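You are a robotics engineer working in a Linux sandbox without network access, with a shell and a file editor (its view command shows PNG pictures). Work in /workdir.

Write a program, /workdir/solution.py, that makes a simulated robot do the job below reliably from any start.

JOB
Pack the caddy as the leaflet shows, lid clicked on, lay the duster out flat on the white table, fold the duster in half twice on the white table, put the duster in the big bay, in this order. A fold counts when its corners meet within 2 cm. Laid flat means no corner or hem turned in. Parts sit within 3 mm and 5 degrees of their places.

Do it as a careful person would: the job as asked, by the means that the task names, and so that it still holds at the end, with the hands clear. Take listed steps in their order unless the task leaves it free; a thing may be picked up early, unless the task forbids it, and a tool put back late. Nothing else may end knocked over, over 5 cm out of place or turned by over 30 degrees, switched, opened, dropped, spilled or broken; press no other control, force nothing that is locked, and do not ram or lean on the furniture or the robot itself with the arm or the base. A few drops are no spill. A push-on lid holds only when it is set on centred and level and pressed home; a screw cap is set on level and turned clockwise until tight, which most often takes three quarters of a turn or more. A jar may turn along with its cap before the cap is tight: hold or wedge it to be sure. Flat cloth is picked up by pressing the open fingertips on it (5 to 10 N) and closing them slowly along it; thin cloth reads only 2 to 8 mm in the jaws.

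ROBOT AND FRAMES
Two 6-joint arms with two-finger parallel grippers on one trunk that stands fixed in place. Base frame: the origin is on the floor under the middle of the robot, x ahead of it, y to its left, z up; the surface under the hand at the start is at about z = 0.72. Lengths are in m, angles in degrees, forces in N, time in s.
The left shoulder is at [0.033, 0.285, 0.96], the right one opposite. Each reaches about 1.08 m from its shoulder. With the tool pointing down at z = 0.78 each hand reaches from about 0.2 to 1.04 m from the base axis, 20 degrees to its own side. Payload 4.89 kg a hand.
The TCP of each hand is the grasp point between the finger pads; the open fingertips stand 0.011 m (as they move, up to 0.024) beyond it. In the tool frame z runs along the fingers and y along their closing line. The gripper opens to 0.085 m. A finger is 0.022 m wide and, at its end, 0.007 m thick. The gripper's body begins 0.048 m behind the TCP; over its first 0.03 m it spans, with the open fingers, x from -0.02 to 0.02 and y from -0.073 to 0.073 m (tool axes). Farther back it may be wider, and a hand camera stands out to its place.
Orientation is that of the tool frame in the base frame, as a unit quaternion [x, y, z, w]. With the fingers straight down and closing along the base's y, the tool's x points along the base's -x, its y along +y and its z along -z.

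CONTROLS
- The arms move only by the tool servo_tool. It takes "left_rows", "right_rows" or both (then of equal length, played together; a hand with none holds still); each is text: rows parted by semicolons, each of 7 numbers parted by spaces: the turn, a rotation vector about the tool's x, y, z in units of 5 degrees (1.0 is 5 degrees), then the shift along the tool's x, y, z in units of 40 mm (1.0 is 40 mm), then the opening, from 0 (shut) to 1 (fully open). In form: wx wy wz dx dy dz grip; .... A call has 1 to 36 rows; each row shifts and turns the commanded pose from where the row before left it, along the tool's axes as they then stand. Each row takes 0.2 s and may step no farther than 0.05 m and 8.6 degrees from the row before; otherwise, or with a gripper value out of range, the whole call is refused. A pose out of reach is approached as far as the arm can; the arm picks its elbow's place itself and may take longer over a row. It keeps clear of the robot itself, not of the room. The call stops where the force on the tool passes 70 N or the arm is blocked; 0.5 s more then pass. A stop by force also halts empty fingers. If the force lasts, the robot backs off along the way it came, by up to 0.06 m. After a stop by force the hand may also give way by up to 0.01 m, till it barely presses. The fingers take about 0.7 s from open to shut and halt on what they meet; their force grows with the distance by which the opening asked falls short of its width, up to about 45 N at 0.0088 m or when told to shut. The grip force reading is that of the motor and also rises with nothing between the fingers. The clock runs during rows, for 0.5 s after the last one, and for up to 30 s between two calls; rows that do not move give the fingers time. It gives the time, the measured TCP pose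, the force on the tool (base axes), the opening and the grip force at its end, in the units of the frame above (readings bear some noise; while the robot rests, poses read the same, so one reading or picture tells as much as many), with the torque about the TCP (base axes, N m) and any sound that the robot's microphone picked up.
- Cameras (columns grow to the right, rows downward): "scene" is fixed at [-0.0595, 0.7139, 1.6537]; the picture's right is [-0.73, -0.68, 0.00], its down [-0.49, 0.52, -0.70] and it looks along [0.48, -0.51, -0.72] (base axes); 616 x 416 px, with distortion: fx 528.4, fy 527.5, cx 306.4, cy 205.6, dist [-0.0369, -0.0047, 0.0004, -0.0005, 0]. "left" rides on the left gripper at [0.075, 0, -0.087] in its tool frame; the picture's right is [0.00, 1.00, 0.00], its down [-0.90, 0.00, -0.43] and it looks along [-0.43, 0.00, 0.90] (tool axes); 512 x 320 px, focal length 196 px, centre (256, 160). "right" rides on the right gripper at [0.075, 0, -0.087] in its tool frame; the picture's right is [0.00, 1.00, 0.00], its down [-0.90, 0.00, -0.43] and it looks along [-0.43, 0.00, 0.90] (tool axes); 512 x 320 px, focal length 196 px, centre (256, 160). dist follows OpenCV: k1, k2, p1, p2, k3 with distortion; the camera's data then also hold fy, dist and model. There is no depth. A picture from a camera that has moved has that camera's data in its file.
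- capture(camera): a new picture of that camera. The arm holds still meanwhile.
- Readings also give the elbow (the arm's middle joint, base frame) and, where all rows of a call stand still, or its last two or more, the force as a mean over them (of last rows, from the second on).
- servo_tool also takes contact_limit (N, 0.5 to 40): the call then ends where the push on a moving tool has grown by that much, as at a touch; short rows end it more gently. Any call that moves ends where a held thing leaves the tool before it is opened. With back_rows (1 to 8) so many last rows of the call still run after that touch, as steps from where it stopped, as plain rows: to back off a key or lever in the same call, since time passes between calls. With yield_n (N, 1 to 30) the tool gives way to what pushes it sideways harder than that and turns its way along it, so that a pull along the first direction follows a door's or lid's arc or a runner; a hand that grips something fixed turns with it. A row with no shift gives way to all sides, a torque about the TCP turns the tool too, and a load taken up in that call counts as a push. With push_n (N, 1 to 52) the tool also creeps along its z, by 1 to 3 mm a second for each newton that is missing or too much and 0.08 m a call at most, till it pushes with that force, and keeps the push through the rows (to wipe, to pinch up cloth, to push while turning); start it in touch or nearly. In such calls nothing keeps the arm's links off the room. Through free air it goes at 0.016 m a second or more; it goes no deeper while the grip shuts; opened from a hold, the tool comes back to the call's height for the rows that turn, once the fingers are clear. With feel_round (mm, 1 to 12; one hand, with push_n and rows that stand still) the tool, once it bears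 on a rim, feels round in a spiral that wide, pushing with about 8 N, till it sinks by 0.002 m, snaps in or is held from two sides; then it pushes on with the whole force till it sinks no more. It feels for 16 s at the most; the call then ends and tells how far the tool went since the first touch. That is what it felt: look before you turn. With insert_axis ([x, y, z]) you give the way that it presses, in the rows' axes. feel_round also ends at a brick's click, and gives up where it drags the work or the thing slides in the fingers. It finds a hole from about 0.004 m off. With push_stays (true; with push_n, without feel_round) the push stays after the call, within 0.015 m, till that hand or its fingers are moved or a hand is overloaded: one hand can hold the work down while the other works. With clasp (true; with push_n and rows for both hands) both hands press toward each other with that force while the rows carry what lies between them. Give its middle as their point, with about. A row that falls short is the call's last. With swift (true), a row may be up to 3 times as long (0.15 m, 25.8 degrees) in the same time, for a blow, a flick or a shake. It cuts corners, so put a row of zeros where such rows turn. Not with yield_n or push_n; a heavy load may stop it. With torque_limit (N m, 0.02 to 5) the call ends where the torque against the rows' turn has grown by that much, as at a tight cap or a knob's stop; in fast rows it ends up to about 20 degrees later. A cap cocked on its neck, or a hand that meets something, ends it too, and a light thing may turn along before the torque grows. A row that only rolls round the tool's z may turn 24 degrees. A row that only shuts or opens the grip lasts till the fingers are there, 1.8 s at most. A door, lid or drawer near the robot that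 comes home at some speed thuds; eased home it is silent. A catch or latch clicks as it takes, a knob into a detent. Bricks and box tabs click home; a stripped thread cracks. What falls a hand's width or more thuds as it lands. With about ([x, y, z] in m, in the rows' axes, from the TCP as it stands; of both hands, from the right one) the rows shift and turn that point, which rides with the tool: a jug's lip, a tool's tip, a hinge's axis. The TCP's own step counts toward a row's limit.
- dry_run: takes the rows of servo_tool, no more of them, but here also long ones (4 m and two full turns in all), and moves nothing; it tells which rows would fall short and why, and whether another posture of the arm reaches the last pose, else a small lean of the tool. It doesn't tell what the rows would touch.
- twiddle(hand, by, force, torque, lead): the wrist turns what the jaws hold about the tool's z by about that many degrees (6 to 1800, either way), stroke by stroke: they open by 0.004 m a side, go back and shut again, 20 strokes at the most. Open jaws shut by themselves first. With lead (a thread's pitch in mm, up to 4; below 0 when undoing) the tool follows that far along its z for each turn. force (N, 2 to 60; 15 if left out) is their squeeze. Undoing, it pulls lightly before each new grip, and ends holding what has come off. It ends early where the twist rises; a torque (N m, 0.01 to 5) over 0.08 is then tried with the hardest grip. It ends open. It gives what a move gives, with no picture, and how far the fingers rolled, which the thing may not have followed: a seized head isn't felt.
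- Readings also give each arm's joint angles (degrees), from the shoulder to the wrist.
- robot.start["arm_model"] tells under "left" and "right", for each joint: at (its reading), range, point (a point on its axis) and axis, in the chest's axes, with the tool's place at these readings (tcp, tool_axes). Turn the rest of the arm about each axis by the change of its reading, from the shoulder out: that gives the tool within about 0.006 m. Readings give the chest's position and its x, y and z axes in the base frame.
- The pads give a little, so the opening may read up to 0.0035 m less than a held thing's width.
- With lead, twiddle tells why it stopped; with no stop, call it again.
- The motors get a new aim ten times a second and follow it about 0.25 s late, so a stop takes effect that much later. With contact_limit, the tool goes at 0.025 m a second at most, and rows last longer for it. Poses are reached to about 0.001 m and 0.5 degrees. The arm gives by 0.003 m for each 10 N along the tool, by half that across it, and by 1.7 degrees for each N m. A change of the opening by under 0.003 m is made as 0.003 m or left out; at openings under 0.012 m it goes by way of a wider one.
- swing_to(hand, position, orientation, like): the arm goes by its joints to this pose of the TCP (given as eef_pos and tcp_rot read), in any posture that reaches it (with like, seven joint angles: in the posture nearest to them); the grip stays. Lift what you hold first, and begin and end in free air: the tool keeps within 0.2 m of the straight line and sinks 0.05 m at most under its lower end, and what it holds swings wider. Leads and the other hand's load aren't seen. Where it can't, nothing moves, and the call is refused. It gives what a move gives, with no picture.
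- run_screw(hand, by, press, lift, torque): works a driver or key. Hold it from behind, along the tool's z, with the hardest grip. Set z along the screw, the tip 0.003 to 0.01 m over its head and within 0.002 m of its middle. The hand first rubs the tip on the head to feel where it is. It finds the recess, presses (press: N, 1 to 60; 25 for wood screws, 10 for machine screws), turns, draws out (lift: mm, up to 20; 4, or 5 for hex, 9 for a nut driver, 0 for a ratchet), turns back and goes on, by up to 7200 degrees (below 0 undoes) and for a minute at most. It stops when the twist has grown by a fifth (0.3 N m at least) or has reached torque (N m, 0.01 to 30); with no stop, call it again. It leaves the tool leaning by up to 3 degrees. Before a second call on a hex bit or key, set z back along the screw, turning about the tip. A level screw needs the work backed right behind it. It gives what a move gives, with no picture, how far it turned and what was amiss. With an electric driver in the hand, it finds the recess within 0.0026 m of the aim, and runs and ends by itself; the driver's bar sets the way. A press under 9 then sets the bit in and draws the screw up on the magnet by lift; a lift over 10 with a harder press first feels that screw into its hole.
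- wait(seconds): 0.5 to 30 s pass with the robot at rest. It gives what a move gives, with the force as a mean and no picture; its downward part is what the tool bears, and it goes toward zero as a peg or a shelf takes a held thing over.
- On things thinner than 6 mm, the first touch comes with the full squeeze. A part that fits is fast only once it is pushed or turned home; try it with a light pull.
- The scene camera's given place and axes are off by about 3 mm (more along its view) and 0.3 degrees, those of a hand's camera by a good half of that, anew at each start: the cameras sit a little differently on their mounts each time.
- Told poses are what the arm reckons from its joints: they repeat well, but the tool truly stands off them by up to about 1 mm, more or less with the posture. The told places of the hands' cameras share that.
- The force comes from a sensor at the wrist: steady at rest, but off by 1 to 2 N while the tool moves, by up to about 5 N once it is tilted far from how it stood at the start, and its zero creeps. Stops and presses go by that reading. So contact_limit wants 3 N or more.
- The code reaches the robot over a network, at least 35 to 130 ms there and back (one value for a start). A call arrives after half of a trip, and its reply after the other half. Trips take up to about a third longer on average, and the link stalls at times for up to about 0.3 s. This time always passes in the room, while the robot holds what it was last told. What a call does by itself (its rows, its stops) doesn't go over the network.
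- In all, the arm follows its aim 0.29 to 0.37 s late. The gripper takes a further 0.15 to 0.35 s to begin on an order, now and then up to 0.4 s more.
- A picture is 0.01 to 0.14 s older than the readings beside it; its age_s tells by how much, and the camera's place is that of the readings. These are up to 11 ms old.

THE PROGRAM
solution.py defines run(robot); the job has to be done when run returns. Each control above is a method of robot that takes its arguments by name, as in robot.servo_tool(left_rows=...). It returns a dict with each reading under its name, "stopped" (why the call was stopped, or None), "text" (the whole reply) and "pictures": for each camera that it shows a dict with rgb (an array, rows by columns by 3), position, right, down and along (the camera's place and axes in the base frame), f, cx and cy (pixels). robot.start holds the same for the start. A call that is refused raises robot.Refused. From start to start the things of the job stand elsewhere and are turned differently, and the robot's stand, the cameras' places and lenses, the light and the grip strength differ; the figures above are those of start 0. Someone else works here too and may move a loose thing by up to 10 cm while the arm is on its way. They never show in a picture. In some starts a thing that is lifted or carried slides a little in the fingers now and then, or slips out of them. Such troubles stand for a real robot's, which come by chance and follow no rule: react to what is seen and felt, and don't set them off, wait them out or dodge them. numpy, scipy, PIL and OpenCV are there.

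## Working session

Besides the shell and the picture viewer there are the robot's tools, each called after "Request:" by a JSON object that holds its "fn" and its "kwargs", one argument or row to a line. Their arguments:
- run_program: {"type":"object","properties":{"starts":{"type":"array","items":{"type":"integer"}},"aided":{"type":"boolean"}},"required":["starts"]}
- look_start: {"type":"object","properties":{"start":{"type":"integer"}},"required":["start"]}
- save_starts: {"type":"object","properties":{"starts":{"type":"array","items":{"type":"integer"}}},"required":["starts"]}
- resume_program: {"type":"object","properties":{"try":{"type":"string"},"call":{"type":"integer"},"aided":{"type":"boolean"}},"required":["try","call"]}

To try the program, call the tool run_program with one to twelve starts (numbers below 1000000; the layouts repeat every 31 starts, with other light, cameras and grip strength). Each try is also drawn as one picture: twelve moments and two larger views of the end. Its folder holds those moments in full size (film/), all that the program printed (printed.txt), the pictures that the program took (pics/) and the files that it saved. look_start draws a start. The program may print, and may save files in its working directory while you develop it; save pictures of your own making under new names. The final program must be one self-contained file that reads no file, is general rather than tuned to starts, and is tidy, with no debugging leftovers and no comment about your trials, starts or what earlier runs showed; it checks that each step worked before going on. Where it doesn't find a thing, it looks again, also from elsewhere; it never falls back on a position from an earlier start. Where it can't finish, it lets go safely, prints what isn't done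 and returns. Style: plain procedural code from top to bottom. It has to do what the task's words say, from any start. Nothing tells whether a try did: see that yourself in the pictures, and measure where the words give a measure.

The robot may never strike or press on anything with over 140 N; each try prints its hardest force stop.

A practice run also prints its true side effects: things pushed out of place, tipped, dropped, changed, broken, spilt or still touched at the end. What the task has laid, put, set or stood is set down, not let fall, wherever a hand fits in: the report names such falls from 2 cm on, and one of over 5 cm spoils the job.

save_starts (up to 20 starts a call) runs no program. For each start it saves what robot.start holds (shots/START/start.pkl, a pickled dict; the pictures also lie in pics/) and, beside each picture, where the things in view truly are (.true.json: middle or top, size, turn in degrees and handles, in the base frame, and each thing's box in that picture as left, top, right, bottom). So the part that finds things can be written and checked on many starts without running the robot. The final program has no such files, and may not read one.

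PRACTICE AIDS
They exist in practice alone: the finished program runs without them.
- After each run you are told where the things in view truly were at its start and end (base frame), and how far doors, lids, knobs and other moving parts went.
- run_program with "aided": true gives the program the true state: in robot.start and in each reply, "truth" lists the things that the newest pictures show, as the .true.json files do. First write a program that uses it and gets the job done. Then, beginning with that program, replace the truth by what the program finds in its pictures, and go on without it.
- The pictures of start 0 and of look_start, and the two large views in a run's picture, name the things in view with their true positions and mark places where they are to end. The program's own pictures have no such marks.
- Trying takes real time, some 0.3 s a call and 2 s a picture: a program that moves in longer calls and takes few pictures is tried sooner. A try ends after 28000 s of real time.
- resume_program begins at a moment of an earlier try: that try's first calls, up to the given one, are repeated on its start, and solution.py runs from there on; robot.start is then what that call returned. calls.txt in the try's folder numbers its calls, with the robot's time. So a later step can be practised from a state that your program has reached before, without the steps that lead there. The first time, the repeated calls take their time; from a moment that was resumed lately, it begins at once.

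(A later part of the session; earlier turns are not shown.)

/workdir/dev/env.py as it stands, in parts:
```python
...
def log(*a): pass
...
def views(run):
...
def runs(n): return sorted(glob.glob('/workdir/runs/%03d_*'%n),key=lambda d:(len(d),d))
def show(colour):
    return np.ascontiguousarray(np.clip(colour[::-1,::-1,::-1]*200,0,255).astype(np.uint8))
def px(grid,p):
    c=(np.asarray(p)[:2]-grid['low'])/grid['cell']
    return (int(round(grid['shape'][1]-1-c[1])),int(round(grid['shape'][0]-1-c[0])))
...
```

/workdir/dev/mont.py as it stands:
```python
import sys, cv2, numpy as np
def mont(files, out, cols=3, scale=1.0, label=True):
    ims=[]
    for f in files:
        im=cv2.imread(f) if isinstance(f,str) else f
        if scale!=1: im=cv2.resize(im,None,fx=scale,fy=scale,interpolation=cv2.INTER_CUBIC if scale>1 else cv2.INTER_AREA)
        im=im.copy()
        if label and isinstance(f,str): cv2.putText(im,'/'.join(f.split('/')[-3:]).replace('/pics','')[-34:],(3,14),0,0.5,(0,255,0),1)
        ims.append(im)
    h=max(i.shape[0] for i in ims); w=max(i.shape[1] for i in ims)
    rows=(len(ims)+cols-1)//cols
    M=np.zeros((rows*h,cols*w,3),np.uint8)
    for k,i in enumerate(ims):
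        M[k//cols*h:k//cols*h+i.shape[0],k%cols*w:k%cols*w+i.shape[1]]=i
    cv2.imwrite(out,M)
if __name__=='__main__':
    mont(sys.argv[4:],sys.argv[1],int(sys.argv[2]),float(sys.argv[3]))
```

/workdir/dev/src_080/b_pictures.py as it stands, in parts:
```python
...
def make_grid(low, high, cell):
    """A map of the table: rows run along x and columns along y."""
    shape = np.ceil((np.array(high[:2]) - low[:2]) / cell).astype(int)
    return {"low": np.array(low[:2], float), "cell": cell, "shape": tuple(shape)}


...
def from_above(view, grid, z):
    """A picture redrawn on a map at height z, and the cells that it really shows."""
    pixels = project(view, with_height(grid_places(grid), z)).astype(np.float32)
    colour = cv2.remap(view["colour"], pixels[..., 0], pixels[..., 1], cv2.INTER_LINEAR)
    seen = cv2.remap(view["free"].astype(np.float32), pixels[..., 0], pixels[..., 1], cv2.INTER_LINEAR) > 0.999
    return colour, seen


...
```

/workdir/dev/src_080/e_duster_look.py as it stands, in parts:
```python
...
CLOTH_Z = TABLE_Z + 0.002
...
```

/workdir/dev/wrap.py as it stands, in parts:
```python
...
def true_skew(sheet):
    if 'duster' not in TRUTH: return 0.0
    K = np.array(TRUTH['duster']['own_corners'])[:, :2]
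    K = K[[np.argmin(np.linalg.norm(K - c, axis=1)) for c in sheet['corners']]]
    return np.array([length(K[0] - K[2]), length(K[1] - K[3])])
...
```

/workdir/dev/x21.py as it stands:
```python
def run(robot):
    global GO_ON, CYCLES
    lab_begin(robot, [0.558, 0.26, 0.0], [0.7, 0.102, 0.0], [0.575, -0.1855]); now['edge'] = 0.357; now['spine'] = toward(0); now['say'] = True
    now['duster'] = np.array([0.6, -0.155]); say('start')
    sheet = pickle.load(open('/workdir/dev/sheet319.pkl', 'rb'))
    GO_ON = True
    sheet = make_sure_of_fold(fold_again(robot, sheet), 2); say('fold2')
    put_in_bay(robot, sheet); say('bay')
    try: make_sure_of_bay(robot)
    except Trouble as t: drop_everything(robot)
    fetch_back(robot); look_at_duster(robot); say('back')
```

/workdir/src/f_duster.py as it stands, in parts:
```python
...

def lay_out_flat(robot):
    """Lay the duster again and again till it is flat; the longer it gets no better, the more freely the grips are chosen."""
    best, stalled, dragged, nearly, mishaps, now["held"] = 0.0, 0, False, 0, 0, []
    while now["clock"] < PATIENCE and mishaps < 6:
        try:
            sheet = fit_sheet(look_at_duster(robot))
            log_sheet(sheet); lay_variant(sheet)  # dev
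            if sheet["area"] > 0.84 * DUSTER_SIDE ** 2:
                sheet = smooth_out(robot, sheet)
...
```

View /workdir/view/a.png

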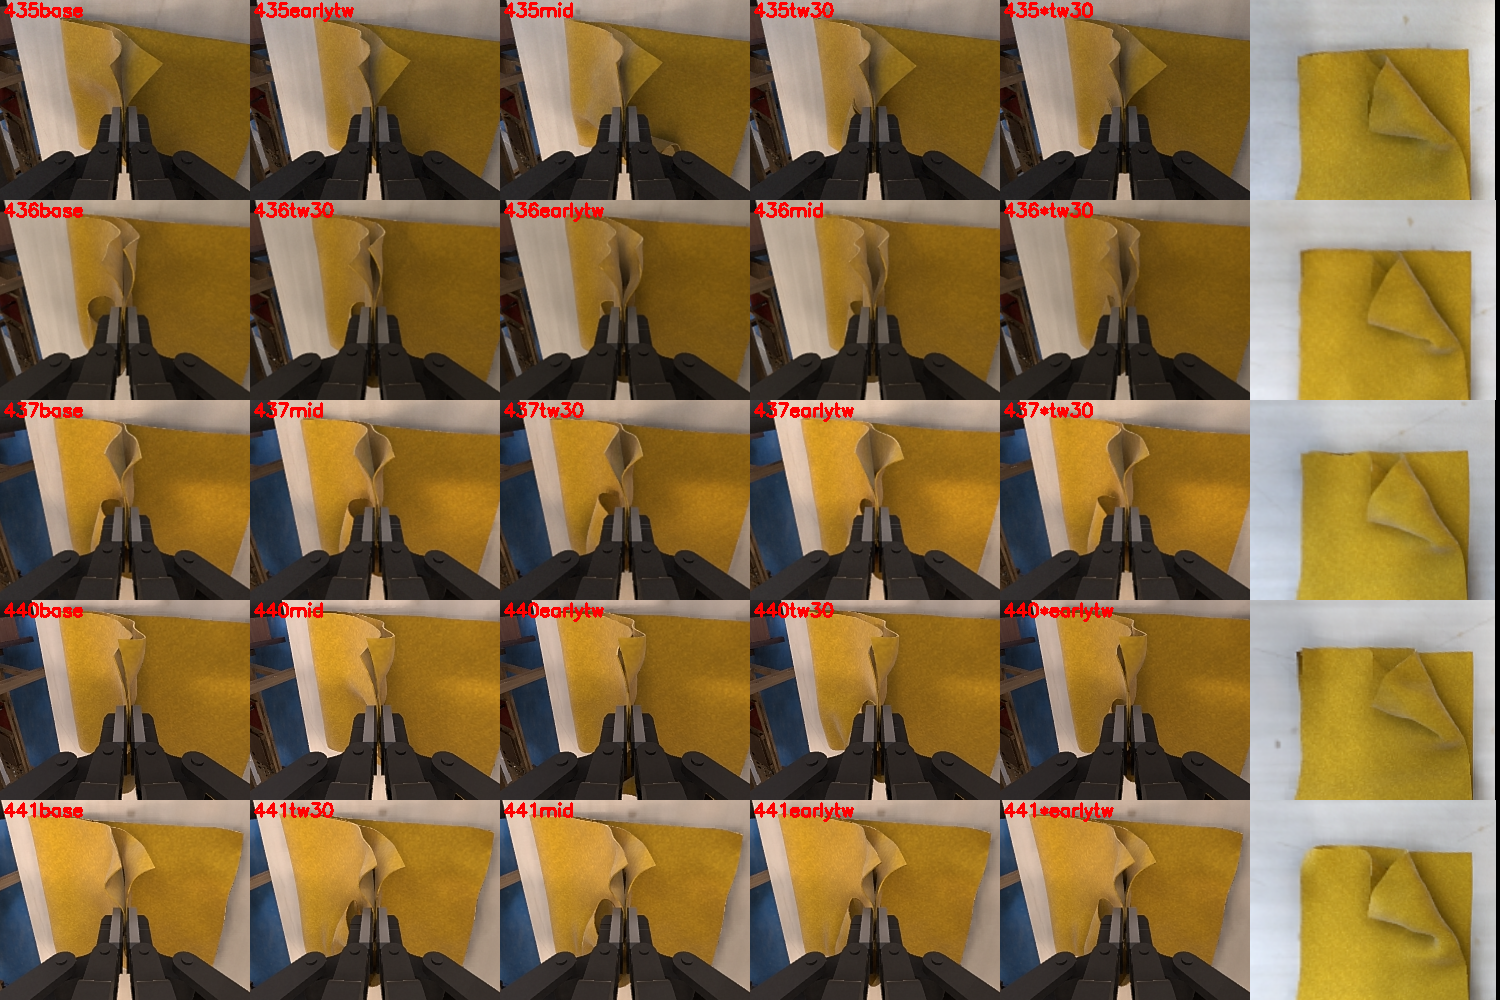

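View /workdir/view/b.png

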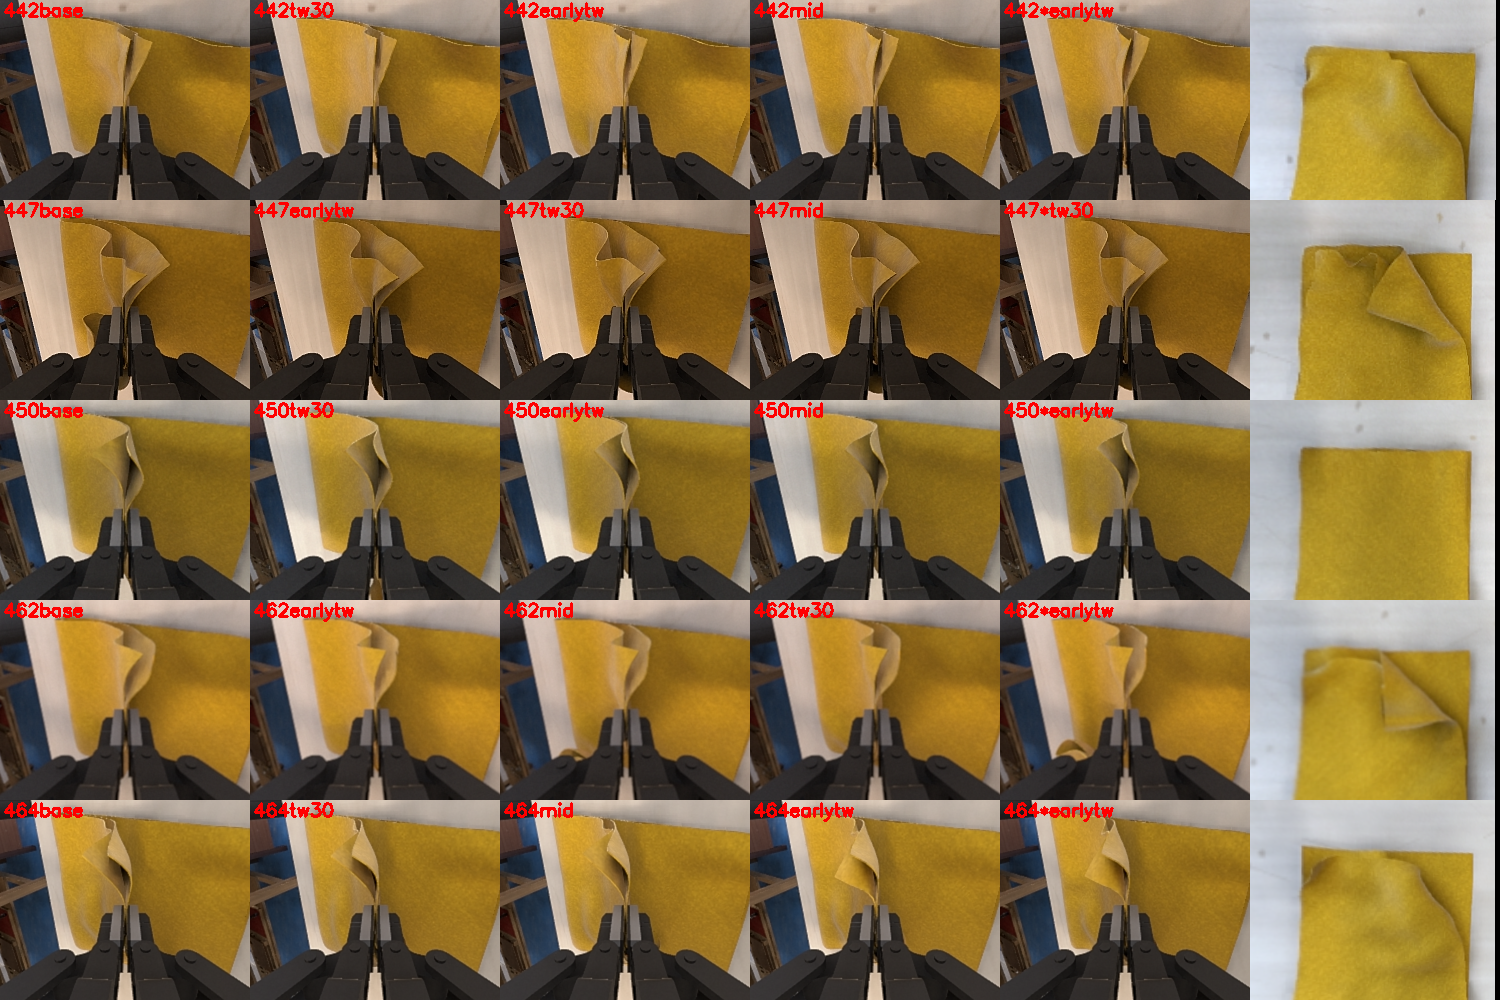

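```bash
cd /workdir/dev; cat > t2.py <<'EOF'
from env import *
ims=[]
for r in runs(81):
    V=views(r); I=[k for k,v in enumerate(V) if 'make_sure_of_bay' in v['who']]
    if not I: continue
    i=I[0]
    for v in V[i-4:i+1]:
        im=np.ascontiguousarray(v['rgb'][50:270,116:396,::-1]); cv2.putText(im,r[-3:],(3,16),0,0.6,(0,0,255),2); ims.append(im)
    print(r[-3:]); os.system("grep -E '^SAY (scoop|hang|land)' %s/log.txt | tail -3 | cut -c1-100; grep -E 'put_in_bay' %s/log.txt | grep -v capture | tail -4 | cut -c1-130"%(r,r))
mont(ims[:25],'/workdir/view/a.png',5,1.0); mont(ims[25:],'/workdir/view/b.png',5,1.0)
EOF
python3 t2.py
```

```text
SAY scoop  (345 -95 24) (344 -101 28) (345 -100 27) (347 -96 21) top 0.749 spread 9 681.0
SAY hang   (710 154 285) (705 148 288) (706 148 286) (709 153 281) top 1.008 spread 9 689.2
SAY land   (532 333 37) (526 329 41) (528 328 40) (532 331 33) top 0.761 spread 10 695.4
#332 689.2 carry_through<put_in_bay   L36[0.7078 0.1515 1.0100|45.0 -0.3 0.1] F[-0.4, -0.9, 0.0] w0.0032
#334 695.4 carry_through<put_in_bay   L26[0.5282 0.3322 0.7620|44.7 20.9 -21.2] F[0.8, -2.5, -0.1] w0.0032
#336 697.4 put_in_bay<stow_duster   L5[0.5369 0.3221 0.7676|44.7 20.9 -21.2] F[0.4, -2.0, -0.7] w0.0281
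#337 699.8 put_in_bay<stow_duster   L8[0.5048 0.3534 0.8273|44.6 21.5 -21.4] F[0.9, -2.3, -1.1] w0.0281
SAY scoop  (344 -103 24) (345 -104 21) (344 -102 27) (343 -104 27) top 0.748 spread 6 795.0
SAY hang   (704 150 287) (704 150 283) (705 149 287) (704 149 290) top 1.01 spread 7 803.0
SAY land   (526 327 38) (528 326 33) (528 327 39) (525 327 41) top 0.761 spread 9 809.0
#433 803.0 carry_through<put_in_bay   L36[0.7034 0.1487 1.0106|44.9 -0.3 0.0] F[0.4, 0.7, -0.3] w0.0036
#435 809.0 carry_through<put_in_bay   L26[0.5245 0.3273 0.7611|45.1 21.1 -21.2] F[-1.4, 1.2, 0.2] w0.0036
#437 810.8 put_in_bay<stow_duster   L5[0.5341 0.3186 0.7674|44.6 20.9 -21.4] F[-2.4, 0.4, -0.4] w0.0284
#438 813.0 put_in_bay<stow_duster   L8[0.5013 0.3507 0.8271|45.1 21.3 -21.3] F[-2.6, 0.9, -1.0] w0.0284
SAY scoop  (493 49 30) (502 50 8) (490 49 29) (489 54 31) top 0.751 spread 27 732.9
SAY hang   (855 297 292) (855 300 269) (855 299 294) (858 303 296) top 1.016 spread 27 740.8
SAY land   (678 477 43) (687 472 21) (678 480 43) (681 484 45) top 0.765 spread 27 746.8
#390 740.8 carry_through<put_in_bay   L36[0.8558 0.2985 1.0110|45.0 -0.2 0.3] F[-0.2, -0.9, -0.8] w0.0040
#392 746.8 carry_through<put_in_bay   L26[0.6792 0.4786 0.7612|44.5 20.8 -21.7] F[0.6, -1.8, -0.9] w0.0040
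#394 748.5 put_in_bay<stow_duster   L5[0.6865 0.4695 0.7676|44.4 21.1 -21.3] F[-0.5, -1.4, -0.6] w0.0284
#395 750.7 put_in_bay<stow_duster   L8[0.6538 0.5016 0.8269|44.9 21.4 -21.1] F[0.1, -1.1, -0.4] w0.0284
SAY scoop  (495 -57 27) (498 -64 20) (498 -64 20) (493 -61 30) top 0.75 spread 12 775.3
SAY hang   (861 201 286) (856 198 279) (856 198 279) (857 198 288) top 1.008 spread 9 783.5
SAY land   (683 378 40) (681 372 32) (681 372 33) (678 376 41) top 0.761 spread 10 789.7
#383 783.5 carry_through<put_in_bay   L36[0.8567 0.1980 1.0091|45.2 -0.4 -0.0] F[-0.6, 0.4, -0.2] w0.0028
#385 789.7 carry_through<put_in_bay   L26[0.6783 0.3757 0.7615|45.2 21.2 -21.2] F[-0.8, 0.2, 0.0] w0.0032
#387 791.7 put_in_bay<stow_duster   L5[0.6858 0.3665 0.7670|44.9 21.2 -21.2] F[-1.5, 1.2, -0.9] w0.0281
#388 794.1 put_in_bay<stow_duster   L8[0.6539 0.3990 0.8277|44.9 21.2 -21.2] F[-0.8, 0.6, -1.1] w0.0281
SAY scoop  (544 -51 25) (543 -49 29) (544 -49 30) (547 -52 19) top 0.75 spread 12 902.0
SAY hang   (904 196 287) (906 198 291) (906 196 291) (905 197 280) top 1.011 spread 11 910.0
SAY land   (725 372 38) (726 375 42) (726 374 42) (728 371 32) top 0.762 spread 11 916.1
#470 910.0 carry_through<put_in_bay   L36[0.9072 0.1986 1.0091|45.2 5.4 -1.5] F[-1.0, 0.6, -1.2] w0.0032
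#472 916.1 carry_through<put_in_bay   L26[0.7272 0.3757 0.7604|45.2 21.2 -21.3] F[-1.2, -0.1, -1.4] w0.0032
#474 917.9 put_in_bay<stow_duster   L5[0.7357 0.3676 0.7675|45.2 21.1 -21.4] F[-1.4, 0.7, -1.9] w0.0283
#475 920.2 put_in_bay<stow_duster   L8[0.7029 0.3987 0.8278|45.1 21.4 -21.1] F[-0.9, 0.1, -2.0] w0.0283
SAY scoop  (440 -4 36) (444 -7 28) (444 -2 27) (443 -7 32) top 0.756 spread 10 1095.2
SAY hang   (808 248 294) (807 248 287) (810 251 286) (806 245 289) top 1.014 spread 9 1103.1
SAY land   (625 430 47) (627 427 39) (630 430 38) (625 426 43) top 0.767 spread 10 1109.2
#617 1103.1 carry_through<put_in_bay   L36[0.8064 0.2470 1.0077|44.7 -0.6 0.2] F[0.5, -0.9, -0.2] w0.0032
#619 1109.2 carry_through<put_in_bay   L26[0.6253 0.4265 0.7611|45.3 21.3 -21.5] F[0.9, -2.3, 2.3] w0.0032
#621 1110.9 put_in_bay<stow_duster   L5[0.6352 0.4181 0.7669|44.6 21.0 -20.9] F[0.8, -1.7, 0.5] w0.0284
#622 1113.2 put_in_bay<stow_duster   L8[0.6016 0.4500 0.8273|45.3 21.4 -21.5] F[0.8, -1.8, 0.3] w0.0284
SAY scoop  (299 -154 13) (300 -159 11) (297 -146 19) (292 -152 26) top 0.75 spread 18 779.5
SAY hang   (649 97 276) (645 93 274) (654 101 283) (650 98 291) top 1.011 spread 18 787.5
SAY land   (477 270 29) (474 266 26) (480 277 35) (473 277 41) top 0.761 spread 19 793.6
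#420 787.5 carry_through<put_in_bay   L36[0.6533 0.1002 1.0113|44.9 0.1 -0.2] F[-0.2, -0.1, -0.5] w0.0024
#422 793.6 carry_through<put_in_bay   L26[0.4762 0.2791 0.7620|44.4 20.8 -21.6] F[-0.4, -0.1, 1.3] w0.0028
#424 795.4 put_in_bay<stow_duster   L5[0.4854 0.2704 0.7672|44.4 21.1 -21.3] F[-0.8, 0.3, -0.7] w0.0284
#425 797.7 put_in_bay<stow_duster   L8[0.4532 0.3017 0.8276|44.4 21.1 -21.3] F[-0.8, 0.0, -0.5] w0.0284
SAY scoop  (492 -103 33) (492 -101 33) (492 -103 31) (505 -101 7) top 0.753 spread 29 1092.0
SAY hang   (854 147 292) (857 150 292) (854 149 291) (855 151 264) top 1.012 spread 28 1100.1
SAY land   (674 327 45) (676 330 44) (675 328 42) (686 320 18) top 0.765 spread 30 1106.1
#570 1100.1 carry_through<put_in_bay   L36[0.8546 0.1491 1.0090|45.2 -0.4 0.2] F[-0.8, -0.2, -1.2] w0.0032
#572 1106.1 carry_through<put_in_bay   L26[0.6756 0.3273 0.7614|45.0 21.1 -20.9] F[0.4, -0.5, -0.9] w0.0032
#574 1108.0 put_in_bay<stow_duster   L5[0.6838 0.3187 0.7670|45.1 21.4 -21.3] F[0.0, 0.4, -1.3] w0.0284
#575 1110.4 put_in_bay<stow_duster   L8[0.6509 0.3504 0.8269|45.1 21.5 -21.2] F[0.1, -0.1, -1.3] w0.0284
SAY scoop  (441 52 37) (454 42 14) (444 51 28) (442 47 32) top 0.757 spread 28 769.6
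SAY hang   (799 296 299) (793 289 273) (799 298 292) (796 294 296) top 1.019 spread 28 777.5
SAY land   (620 477 47) (624 462 25) (624 477 39) (619 475 43) top 0.767 spread 27 783.7
#399 777.5 carry_through<put_in_bay   L35[0.8010 0.2981 1.0115|44.8 -0.2 0.2] F[0.3, 0.0, -0.1] w0.0030
#401 783.7 carry_through<put_in_bay   L26[0.6251 0.4774 0.7604|44.8 21.3 -21.3] F[0.0, -0.9, -0.2] w0.0030
#403 785.6 put_in_bay<stow_duster   L5[0.6331 0.4698 0.7671|44.8 21.2 -21.6] F[-0.8, -0.2, -0.9] w0.0277
#404 788.0 put_in_bay<stow_duster   L8[0.6005 0.5000 0.8275|44.7 21.0 -20.9] F[-0.7, -0.5, -0.7] w0.0277
SAY scoop  (493 -90 28) (501 -102 18) (489 -92 38) (491 -93 33) top 0.758 spread 25 822.2
SAY hang   (856 150 288) (849 140 275) (855 147 298) (854 147 294) top 1.018 spread 25 830.0
SAY land   (678 330 40) (674 315 30) (672 331 50) (673 328 46) top 0.77 spread 26 836.0
#441 830.0 carry_through<put_in_bay   L35[0.8565 0.1490 1.0093|44.8 -0.4 -0.2] F[0.0, -0.2, -0.2] w0.0028
#443 836.0 carry_through<put_in_bay   L26[0.6773 0.3292 0.7622|44.5 20.9 -21.1] F[0.1, -1.2, 1.0] w0.0028
#445 837.8 put_in_bay<stow_duster   L5[0.6862 0.3199 0.7669|44.4 21.1 -21.4] F[-0.3, -0.7, 0.6] w0.0280
#446 840.0 put_in_bay<stow_duster   L8[0.6546 0.3498 0.8274|44.4 21.2 -21.5] F[-0.2, -0.8, 0.2] w0.0280
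435
436
437
440
441
442
447
450
462
464
```

View /workdir/view/a.png

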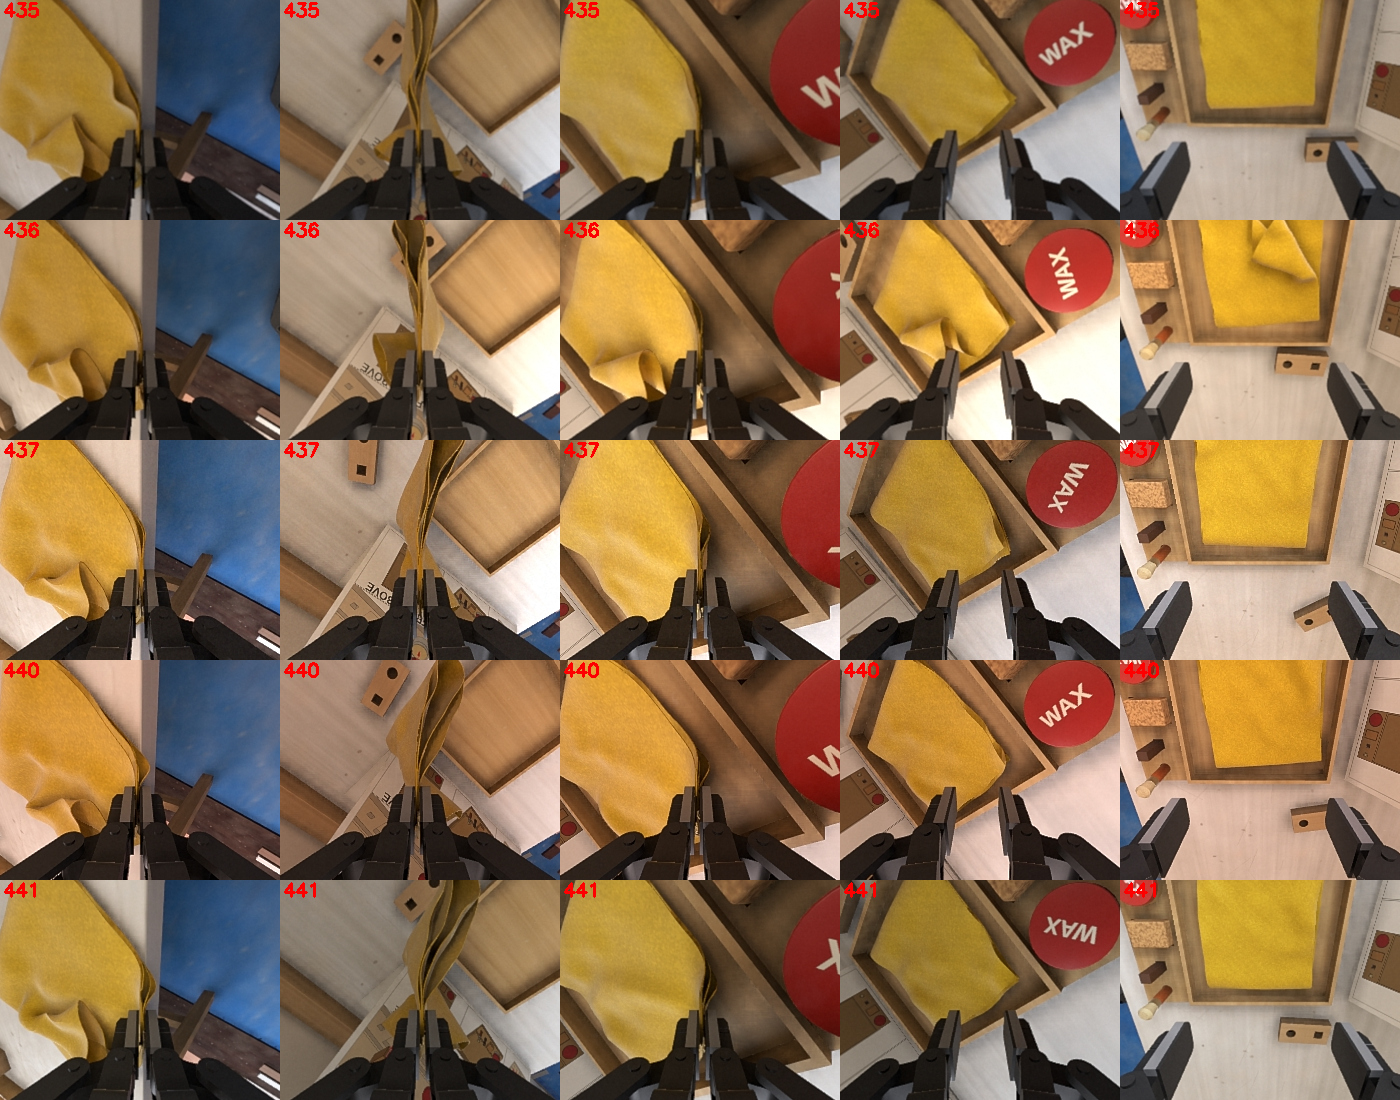

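View /workdir/view/b.png

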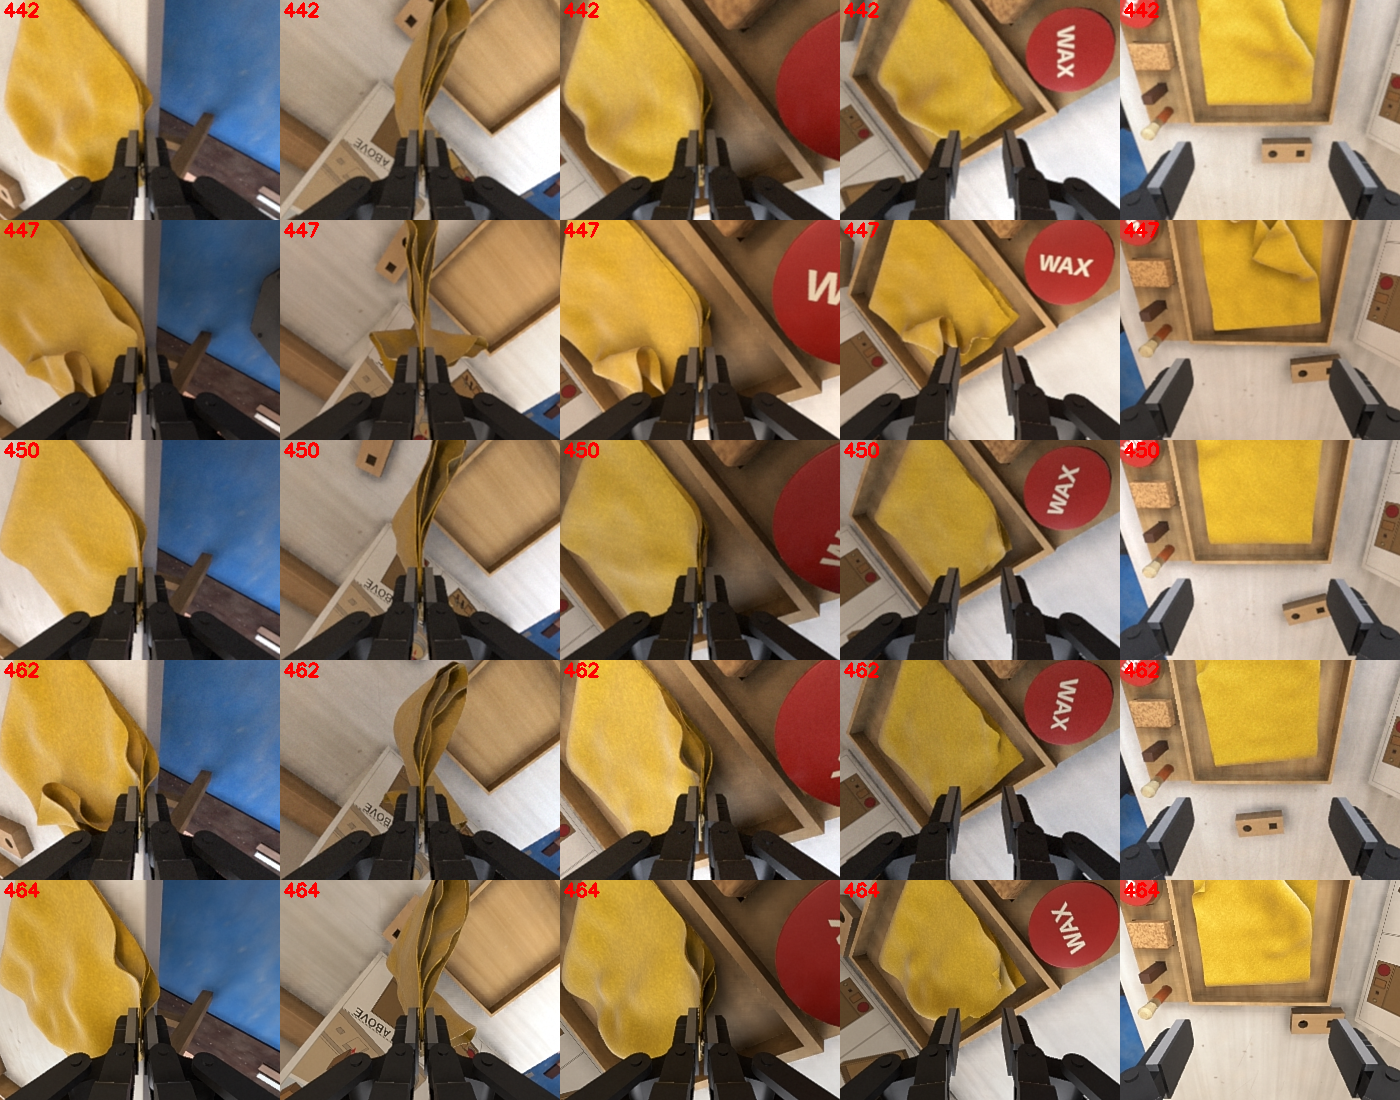

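```bash
cd /workdir; for r in runs/081_*; do echo "== ${r: -3}"; awk '/^#[0-9]+ [0-9]/{t=int($2)} /^VARIANT/{printf "\n%d v%s%s%s a%.2f", t,$2,$3,$4,$5} /^IRON/{printf " i"} /^SHEET /{if(last=="IRON") printf "%.2f",$2} /^UNCURL/{printf " u%s",$2} /^SQUARE/{printf " sq"} /^LAY/{gsub(/[\[\],]/,""); n=0; for(i=1;i<=NF;i++) if($i=="cost") c=i; printf " L(%s %s %s %s way%s)",$3,$4,$5,(c>6?$6:""),$(c+3)} /^SPAN/{printf " sp%.2f>%.2f",$2,$3} /^TROUBLE/{printf " T:%s",$3} /^MEET flat/{printf " FLAT@%d",t} /^(IRON|SHEET|LAY|VARIANT)/{last=$1}' $r/log.txt; echo; done | cut -c1-200
```

```text
== 435

206 v100 a0.16 L(0.8593 -45.0 0.0  way0.0)
255 v010 a0.39 L(1.2288 0.2431 0.0 -1.1837 way1.0) sp0.23>0.25
332 v101 a0.86 i0.85 L(0.7858 0.3156 0.0 -2.5381 way1.0) sp0.29>0.30
420 v101 a0.99 FLAT@431 L(0.08 0.0 0.0061  way1.0) T: L(0.0 cost 2.5818  way-0.0034)
756 v101 a0.27 L(0.9479 0.1974 0.0 -0.8094 way1.0) sp0.17>0.36
841 v011 a0.43 L(2.6013 0.293 0.0 -1.2855 way1.0) sp0.27>0.29
919 v111 a0.69 L(1.2541 0.3061 0.0 -2.059 way1.0) sp0.29>0.30
1000 v100 a0.97 u0 u0 sq FLAT@1094 L(0.08 0.0 0.0056  way1.0)
== 436

165 v001 a0.21 L(0.6765 0.2089 0.0 0.0 way-1.0) sp0.17>0.26
240 v111 a0.32 L(1.2119 0.0 0.0  way0.0)
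283 v001 a0.38 L(1.5815 0.2617 0.0 -1.1258 way1.0) sp0.22>0.24
359 v100 a0.83 L(0.5649 0.33 0.0 -2.4783 way1.0)
425 v011 a0.80 L(1.2144 0.3248 0.0 -2.4083 way1.0)
492 v001 a1.00 u0 sq FLAT@552 L(0.08 0.0 0.0056  way1.0) T: L(0.0 cost 1.5336  way-0.0022)
866 v000 a0.26 L(2.1829 0.1927 0.0 -0.7885 way1.0) sp0.17>0.27
940 v110 a0.42 L(0.8159 0.229 0.0 -1.2662 way1.0) sp0.15>0.17
1012 v111 a0.54 L(1.3701 0.3055 0.0 -1.6309 way1.0)
1078 v010 a0.53 L(1.0594 0.298 1.0 -1.5852 way1.0) sp0.30>0.30
== 437

195 v110 a0.16 L(0.6527 0.1976 0.0 -0.4737 way1.0) sp0.20>0.36
272 v101 a0.47 L(0.7744 0.2788 0.0 -1.4047 way1.0) sp0.25>0.26
347 v010 a0.53 L(0.7847 0.29 0.0 -1.5833 way1.0) sp0.28>0.30
413 v011 a0.87 i0.92 i0.96 FLAT@459 L(0.08 0.0 0.0069  way1.0) T: L(0.0 cost 1.8728  way-0.006)
806 v001 a0.20 L(0.7028 0.0 0.0  way0.0)
860 v001 a0.19 L(1.1841 0.0 1.0  way0.0)
906 v110 a0.39 L(1.3251 0.2784 0.0 -1.1799 way1.0) sp0.21>0.25
980 v001 a0.57 L(0.8307 0.2967 0.0 -1.7069 way1.0)
1049 v010 a0.41 L(2.8698 0.2574 1.0 -1.2313 way1.0) sp0.21>0.23
== 438

443 v011 a0.13 L(1.5781 0.1849 0.0 0.4 way-1.0) sp0.16>0.36
525 v011 a0.41 L(0.8058 0.2861 0.0 0.0 way-1.0) sp0.29>0.30
601 v101 a0.85 i0.85 L(0.8627 0.2969 0.0 -2.5549 way1.0) sp0.29>0.30
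691 v011 a0.95 i0.96 u0 L(0.7409 0.3117 0.0 -2.8571 way1.0) sp0.29>0.30
820 v010 a0.89 i0.89 L(1.0442 0.3227 0.0 -2.6564 way1.0) sp0.30>0.30
908 v001 a0.89 i0.89 L(0.8068 0.3264 0.0 -2.6821 way1.0) sp0.30>0.30
995 v001 a0.89 i0.89 L(0.9226 0.3288 0.0 -2.6773 way1.0)
1079 v101 a0.88 i0.88 i0.91 i
== 440

286 v011 a0.18 L(1.2013 0.0 0.0  way0.0)
333 v101 a0.38 L(1.6292 0.2517 0.0 -1.151 way1.0) sp0.24>0.36
409 v110 a0.59 L(0.6592 0.3037 0.0 -1.7685 way1.0) sp0.30>0.30
477 v011 a1.00 u0 FLAT@517 L(0.08 0.0 0.0014  way1.0) T: L(0.0 cost 3.7603  way0.0017)
854 v110 a0.26 L(0.7382 0.0 0.0  way0.0)
906 v001 a0.28 L(0.9503 0.1788 1.0 0.4 way-1.0) sp0.16>0.16
978 v111 a0.64 L(0.3635 0.3093 0.0 -1.9283 way1.0) sp0.29>0.30
1050 v001 a0.99 u1 FLAT@1086 L(0.08 0.0 0.0061  way1.0)
== 441

198 v110 a0.18 L(1.3361 0.1508 0.0 1.2 way-1.0) sp0.13>0.23
274 v000 a0.31 L(0.6902 0.1967 0.0 0.8 way-1.0) sp0.21>0.23
354 v100 a0.64 L(1.0202 0.268 0.0 -1.9229 way1.0) T:arm
370 v001 a0.64 L(1.1817 0.2702 1.0 -1.928 way1.0) T:pinch
395 v000 a0.62 L(1.9528 0.0 0.0  way0.0)
441 v100 a0.46 L(1.3196 -45.0 1.0  way0.0)
488 v111 a0.47 L(3.2616 0.2602 0.0 -1.4104 way1.0) sp0.22>0.25
565 v011 a0.74 L(0.5514 0.2877 0.0 -2.217 way1.0) sp0.29>0.30
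636 v000 a0.98 FLAT@646 L(0.08 0.0 0.0063  way1.0) T: L(0.0 cost 1.0261  way0.0024)
977 v010 a0.22 L(1.0308 0.0 0.0  way0.0)
1021 v101 a0.65 L(1.0674 0.2816 0.0 -1.9542 way1.0)
1086 v111 a0.81 L(1.0242 0.3086 0.0 -2.4184 way1.0) sp0.29>0.30
== 442

177 v010 a0.20 L(0.9926 0.2156 0.0 -0.6105 way1.0) sp0.17>0.34
248 v001 a0.61 L(0.5421 0.2947 0.0 -1.8269 way1.0) sp0.27>0.28
322 v110 a0.75 L(0.7335 0.2949 0.0 -2.2602 way1.0) sp0.27>0.28
388 v011 a0.89 i0.90 L(0.6277 0.2934 0.0 -2.6897 way1.0) sp0.27>0.27
468 v010 a0.91 i0.91 L(0.6565 0.2947 0.0 -2.7228 way1.0) sp0.27>0.28
547 v110 a0.90 i0.90 L(0.9083 0.2955 0.0 -2.691 way1.0) sp0.27>0.29
623 v101 a0.90 i0.90 L(0.9991 0.2935 0.0 -2.702 way1.0) sp0.27>0.28
702 v010 a0.90 i0.90 L(0.5227 0.3299 0.0 -2.6921 way1.0) T:pinch
751 v101 a0.83 L(0.7918 0.3288 0.0 -2.4979 way1.0)
813 v111 a0.99 u0 FLAT@850 L(0.08 0.0 0.0062  way1.0) T:
== 447

172 v111 a0.23 L(1.161 0.1649 0.0 0.0 way-1.0) sp0.16>0.31
243 v000 a0.45 L(0.7961 0.2764 0.0 0.0 way-1.0) sp0.20>0.21
316 v100 a0.65 L(1.5471 0.3176 0.0 -1.9647 way1.0)
379 v000 a0.66 L(1.2467 0.3062 1.0 -1.9946 way1.0) sp0.30>0.31
447 v000 a1.01 i1.01 u0 u0 FLAT@526 L(0.08 0.0 0.0045  way1.0) T: L(0.0 cost 5.0642  way-0.0069)
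853 v001 a0.28 L(0.8249 0.182 0.0 0.0 way1.0) sp0.13>0.29
930 v001 a0.40 L(0.7482 0.3041 0.0 -1.206 way1.0) sp0.28>0.29
997 v100 a0.98 L(1.0734 0.3094 0.0 0.0 way1.0) sp0.30>0.30
1077 v000 a1.00 i1.01 i0.99 i
== 450

179 v001 a0.17 L(1.7729 0.1977 0.0 1.2 way-1.0) sp0.14>0.22
263 v011 a0.37 L(1.2185 0.2519 0.0 0.8 way-1.0) sp0.18>0.17
341 v011 a0.64 L(0.6577 0.2424 0.0 -1.9156 way1.0) sp0.17>0.17
423 v001 a0.79 L(0.8487 0.3235 0.0 -2.3819 way1.0) sp0.30>0.30
497 v010 a0.84 i0.87 i0.87 L(0.8232 0.308 0.0 -2.6238 way1.0) sp0.30>0.30
608 v111 a0.99 L(0.8833 0.3185 0.0 -2.9586 way1.0)
693 v011 a0.99 L(0.889 0.3152 0.0 -2.9501 way1.0)
771 v111 a1.00 sq FLAT@806 L(0.08 0.0 0.0022  way1.0) T:
== 458

188 v100 a0.15 L(1.8236 45.0 0.0  way0.0)
237 v101 a0.24 L(1.0194 0.3026 0.0 -0.7063 way1.0) sp0.28>0.30
311 v010 a0.78 L(0.8448 0.3202 0.0 -2.3477 way1.0) sp0.29>0.30
385 v101 a0.88 i0.88 L(0.7073 0.3236 0.0 -2.6438 way1.0)
472 v100 a0.89 i0.89 L(0.5874 0.3134 0.0 -2.6782 way1.0) T:pinch
536 v000 a0.85 i0.85 i0.86 i0.86 i0.87 L(1.0495 0.2807 0.0 -2.5984 way1.0) sp0.26>0.27
688 v111 a0.87 i0.88 i0.88 L(0.8125 0.2907 0.0 -2.6331 way1.0) sp0.26>0.27
791 v111 a0.86 i0.87 i0.87 L(1.4383 0.3158 0.0 -2.6212 way1.0) T:arm
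862 v000 a0.27 L(1.2891 -135.0 1.0  way0.0)
907 v111 a0.33 L(1.1051 0.2111 0.0 1.2 way-1.0) sp0.28>0.33
987 v000 a0.56 L(1.5348 45.0 1.0  way0.0)
1035 v101 a0.34 L(1.9682 0.0 0.0  way0.0)
1079 v011 a0.36 L(1.7432 0.3349 1.0 -1.0749 way1.0) T:arm
== 462

193 v011 a0.14 L(2.8064 0.1738 0.0 0.0 way-1.0) sp0.15>0.26
278 v100 a0.29 L(0.9486 0.2519 0.0 0.0 way-1.0) sp0.24>0.27
349 v100 a0.72 L(0.8226 0.2705 0.0 -2.1599 way1.0) sp0.23>0.24
420 v111 a0.86 i0.86 L(1.0826 0.3215 0.0 -2.5947 way1.0) sp0.30>0.30
503 v101 a0.98 FLAT@514 L(0.08 0.0 0.0045  way1.0) T: L(0.0 cost 1.3552  way-0.0038)
844 v011 a0.32 L(0.9309 0.2153 0.0 -0.9699 way1.0) sp0.14>0.23
929 v000 a0.40 L(2.3406 0.336 0.0 -1.203 way1.0)
999 v101 a0.48 L(1.014 0.2935 0.0 -1.452 way1.0) sp0.27>0.28
1068 v100 a0.76 L(0.7817 0.2613 0.0 -2.2909 way1.0) sp0.23>0.24
== 464

204 v110 a0.17 L(2.0508 0.0 0.0  way0.0)
253 v001 a0.36 L(1.5189 0.2633 0.0 -1.0718 way1.0) sp0.21>0.24
329 v000 a0.58 L(0.6994 0.3142 0.0 -1.749 way1.0)
400 v001 a0.88 i0.87 L(1.0555 0.3207 0.0 -2.6247 way1.0) sp0.30>0.30
485 v110 a0.89 i0.98 u0 sq FLAT@567 L(0.08 0.0 0.0015  way1.0) T: L(0.0 cost 2.0597  way-0.007)
891 v000 a0.28 L(1.2036 0.0 0.0  way0.0)
938 v111 a0.43 L(1.9571 0.2542 0.0 -1.2769 way1.0) sp0.29>0.33
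1008 v011 a0.52 L(0.9861 0.3091 0.0 -1.5681 way1.0) sp0.30>0.30
1077 v111 a0.90 i0.98 i0.98
```

```bash
cd /workdir/dev; cat > t2.py <<'EOF'
from env import *
ims=[]
for s,lo in ((438,2),(442,3),(458,2),(450,2)):
    V=views('/workdir/runs/081_start%d'%s); L=[v for v in V if 'lay' in v and 'lay_out_flat' in v['who']][lo:lo+6]
    for v in L+[L[-1]]*(6-len(L)):
        k=np.array(v['truth']['duster']['own_corners']); m=k[:,:2].mean(0); g=make_grid(m-0.22,m+0.22,0.0018)
        im=show(from_above(v,g,CLOTH_Z)[0])
        for j,q in enumerate(k): cv2.putText(im,'%d'%j,px(g,q),0,0.45,(255,0,0),1); cv2.circle(im,px(g,q),2,(255,0,0),-1)
        for h,gr in v['lay']['grips'].items(): cv2.arrowedLine(im,px(g,gr['at']),px(g,gr['at']+gr['out']*gr['gap']),(0,0,255),1)
        cv2.putText(im,str(s),(3,16),0,0.6,(0,0,255),2); ims.append(im)
mont(ims,'/workdir/view/a.png',6,1.0)
EOF
python3 t2.py; grep -E "^SHEET |^SHEET2|^VARIANT" ../runs/081_start450/log.txt | tail -12 | cut -c1-260; grep -B6 "TROUBLE the arm" ../runs/081_start441/log.txt ../runs/081_start458/log.txt | grep -v "^.*-   K" | cut -c20-260
```

```text
VARIANT 0 1 1 0.9905
SHEET2 0.9834 [0.3288, 0.3344, 0.3208, 0.329] [0.0077, 0.0077, 0.0101, 0.0022] h [-3.0, -6.0, -7.0, -7.0] true [1.0, 1.0, 15.0, 8.0] [[4.0, 4.0], [5.0, -2.0], [-11.0, 4.0], [3.0, 4.0]]
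SHEET 0.9986 [0.3307, 0.3337, 0.3244, 0.3319] [0.0043, 0.0061, 0.0008, 0.0093] [0.0019, 0.001, 0.0011, 0.0025] [0.4726, 0.4477] [9.0, 2.0, 6.0, 17.0]
VARIANT 1 1 1 0.9986
SHEET2 0.994 [0.3287, 0.3331, 0.3244, 0.331] [0.0045, 0.0059, 0.001, 0.0097] h [-6.0, -2.0, -2.0, 1.0] true [6.0, 2.0, 9.0, 17.0] [[2.0, 4.0], [4.0, 1.0], [-1.0, -0.0], [-15.0, 3.0]]
SHEET2 1.0085 [0.334, 0.3338, 0.3282, 0.3305] [0.0032, 0.0055, 0.0006, 0.0104] h [-3.0, -5.0, -3.0, 1.0] true [6.0, 1.0, 10.0, 17.0] [[0.0, 3.0], [3.0, 2.0], [1.0, 0.0], [-14.0, 1.0]]
SHEET2 0.4931 [0.3344, 0.1627, 0.3288, 0.1614] [0.0052, 0.0051, 0.0009, 0.0007] h [-4.0, -7.0, -2.0, -7.0] true [1.0, 1.0, 2.0, 1.0] [[2.0, -1.0], [1.0, -2.0], [-158.0, -1.0], [-159.0, -1.0]]
SHEET2 0.4991 [0.33, 0.1624, 0.3361, 0.1638] [0.0012, 0.0005, 0.0038, 0.0054] h [-0.0, -4.0, 0.0, -7.0] true [2.0, 1.0, 8.0, 1.0] [[11.0, 161.0], [9.0, 160.0], [-2.0, 1.0], [-3.0, -0.0]]
SHEET2 0.4952 [0.3255, 0.1619, 0.3365, 0.1642] [0.0025, 0.0005, 0.0033, 0.0073] h [-12.0, -6.0, -1.0, -9.0] true [2.0, 1.0, 8.0, -9.0] [[-5.0, 162.0], [-1.0, 161.0], [-2.0, 1.0], [-1.0, 0.0]]
SHEET2 0.4925 [0.1637, 0.3234, 0.162, 0.3363] [0.008, 0.0016, 0.0007, 0.0031] h [-13.0, -10.0, -5.0, 1.0] true [-10.0, 0.0, 1.0, 8.0] [[-1.0, -0.0], [-9.0, 161.0], [-1.0, 161.0], [-1.0, 1.0]]
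SHEET2 0.2594 [0.1648, 0.1637, 0.1702, 0.1706] [0.0009, 0.0012, 0.003, 0.0024] h [5.0, -7.0, 5.0, 3.0] true [1.0, 11.0, 11.0, 8.0] [[164.0, 164.0], [2.0, 161.0], [-2.0, -2.0], [165.0, -4.0]]
SHEET2 0.2539 [0.1668, 0.1677, 0.1638, 0.162] [0.004, 0.0036, 0.0023, 0.0026] h [-2.0, -11.0, 4.0, -4.0] true [6.0, -15.0, -15.0, -15.0] [[2.0, -1.0], [-112.0, 114.0], [-221.0, -13.0], [-97.0, -120.0]]
1/log.txt-#190 360.8 take_hold<lay_out_flat   L20[0.6479 -0.1954 0.8021|19.9 0.2 0.2] F[-0.5, 0.4, 0.2] w0.0564 R20[0.8756 -0.1195 0.8031|19.7 -0.0 0.1] F[0.3, 1.6, 1.4] w0.0559
1/log.txt-#191 361.9 press_evenly<take_hold   L5[0.6515 -0.2120 0.7875|19.5 0.0 0.6] F[-0.7, 0.7, 0.1] w0.0564 T[-0.11, -0.06, -0.01]
1/log.txt-#192 362.9 press_evenly<take_hold   L3[0.6526 -0.2140 0.7818|19.5 0.0 0.6] F[-0.5, 0.7, 0.3] w0.0564 T[-0.12, -0.04, 0.0]
1/log.txt:TROUBLE the arm did not get where it was sent

8/log.txt-PINCH left 0.0441 0.0011 [29.9955, 0.5168] 0.002
8/log.txt-#445 capture 99 left pinch<take_hold<lay_out_flat [[0.895, -0.147, 0.73], [0.583, -0.119, 0.735], [0.563, -0.372, 0.722], [0.891, -0.387, 0.729]] 0.86 0.744
8/log.txt-#446 842.0 press_evenly<take_hold   R5[0.5839 -0.1413 0.7967|0.7 0.1 -0.5] F[-0.5, 0.6, -0.3] w0.0447 T[-0.1, -0.12, -0.02]
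8/log.txt-#447 843.1 press_evenly<take_hold   R3[0.5838 -0.1412 0.7968|0.8 0.1 -0.5] F[-0.6, 0.4, -0.2] w0.0447 T[-0.08, -0.13, -0.01]
8/log.txt:TROUBLE the arm did not get where it was sent

8/log.txt-#580 1107.3 set_jaws<pinch<take_hold<lay_out_flat   R1[0.7240 -0.4710 0.7468|-86.3 -0.1 -0.2] F[-0.1, 0.4, 0.4] w0.0009 T[-0.07, -0.04, -0.04]
8/log.txt-PINCH right 0.034 0.0 [0.0, 0.0] 0.0009
8/log.txt-#581 capture 127 right pinch<take_hold<lay_out_flat [[0.707, -0.129, 0.72], [0.822, -0.287, 0.721], [0.705, -0.485, 0.721], [0.716, -0.175, 0.732]] 0.35 0.75
8/log.txt-#582 1109.0 carry_through<hang_and_lay   L19[0.7078 -0.1541 0.8232|-86.4 0.7 -0.3] F[-1.3, -1.2, -0.6] w0.0017 R19[0.7233 -0.4715 0.8244|-86.3 0.4 0.1] F[0.0, 0.4, -0.2] w0.0009
8/log.txt:TROUBLE the arm did not get where it was sent (stopped in row 3 (right hand): the held thing left the tool; the commanded pose is now the measured one)
```

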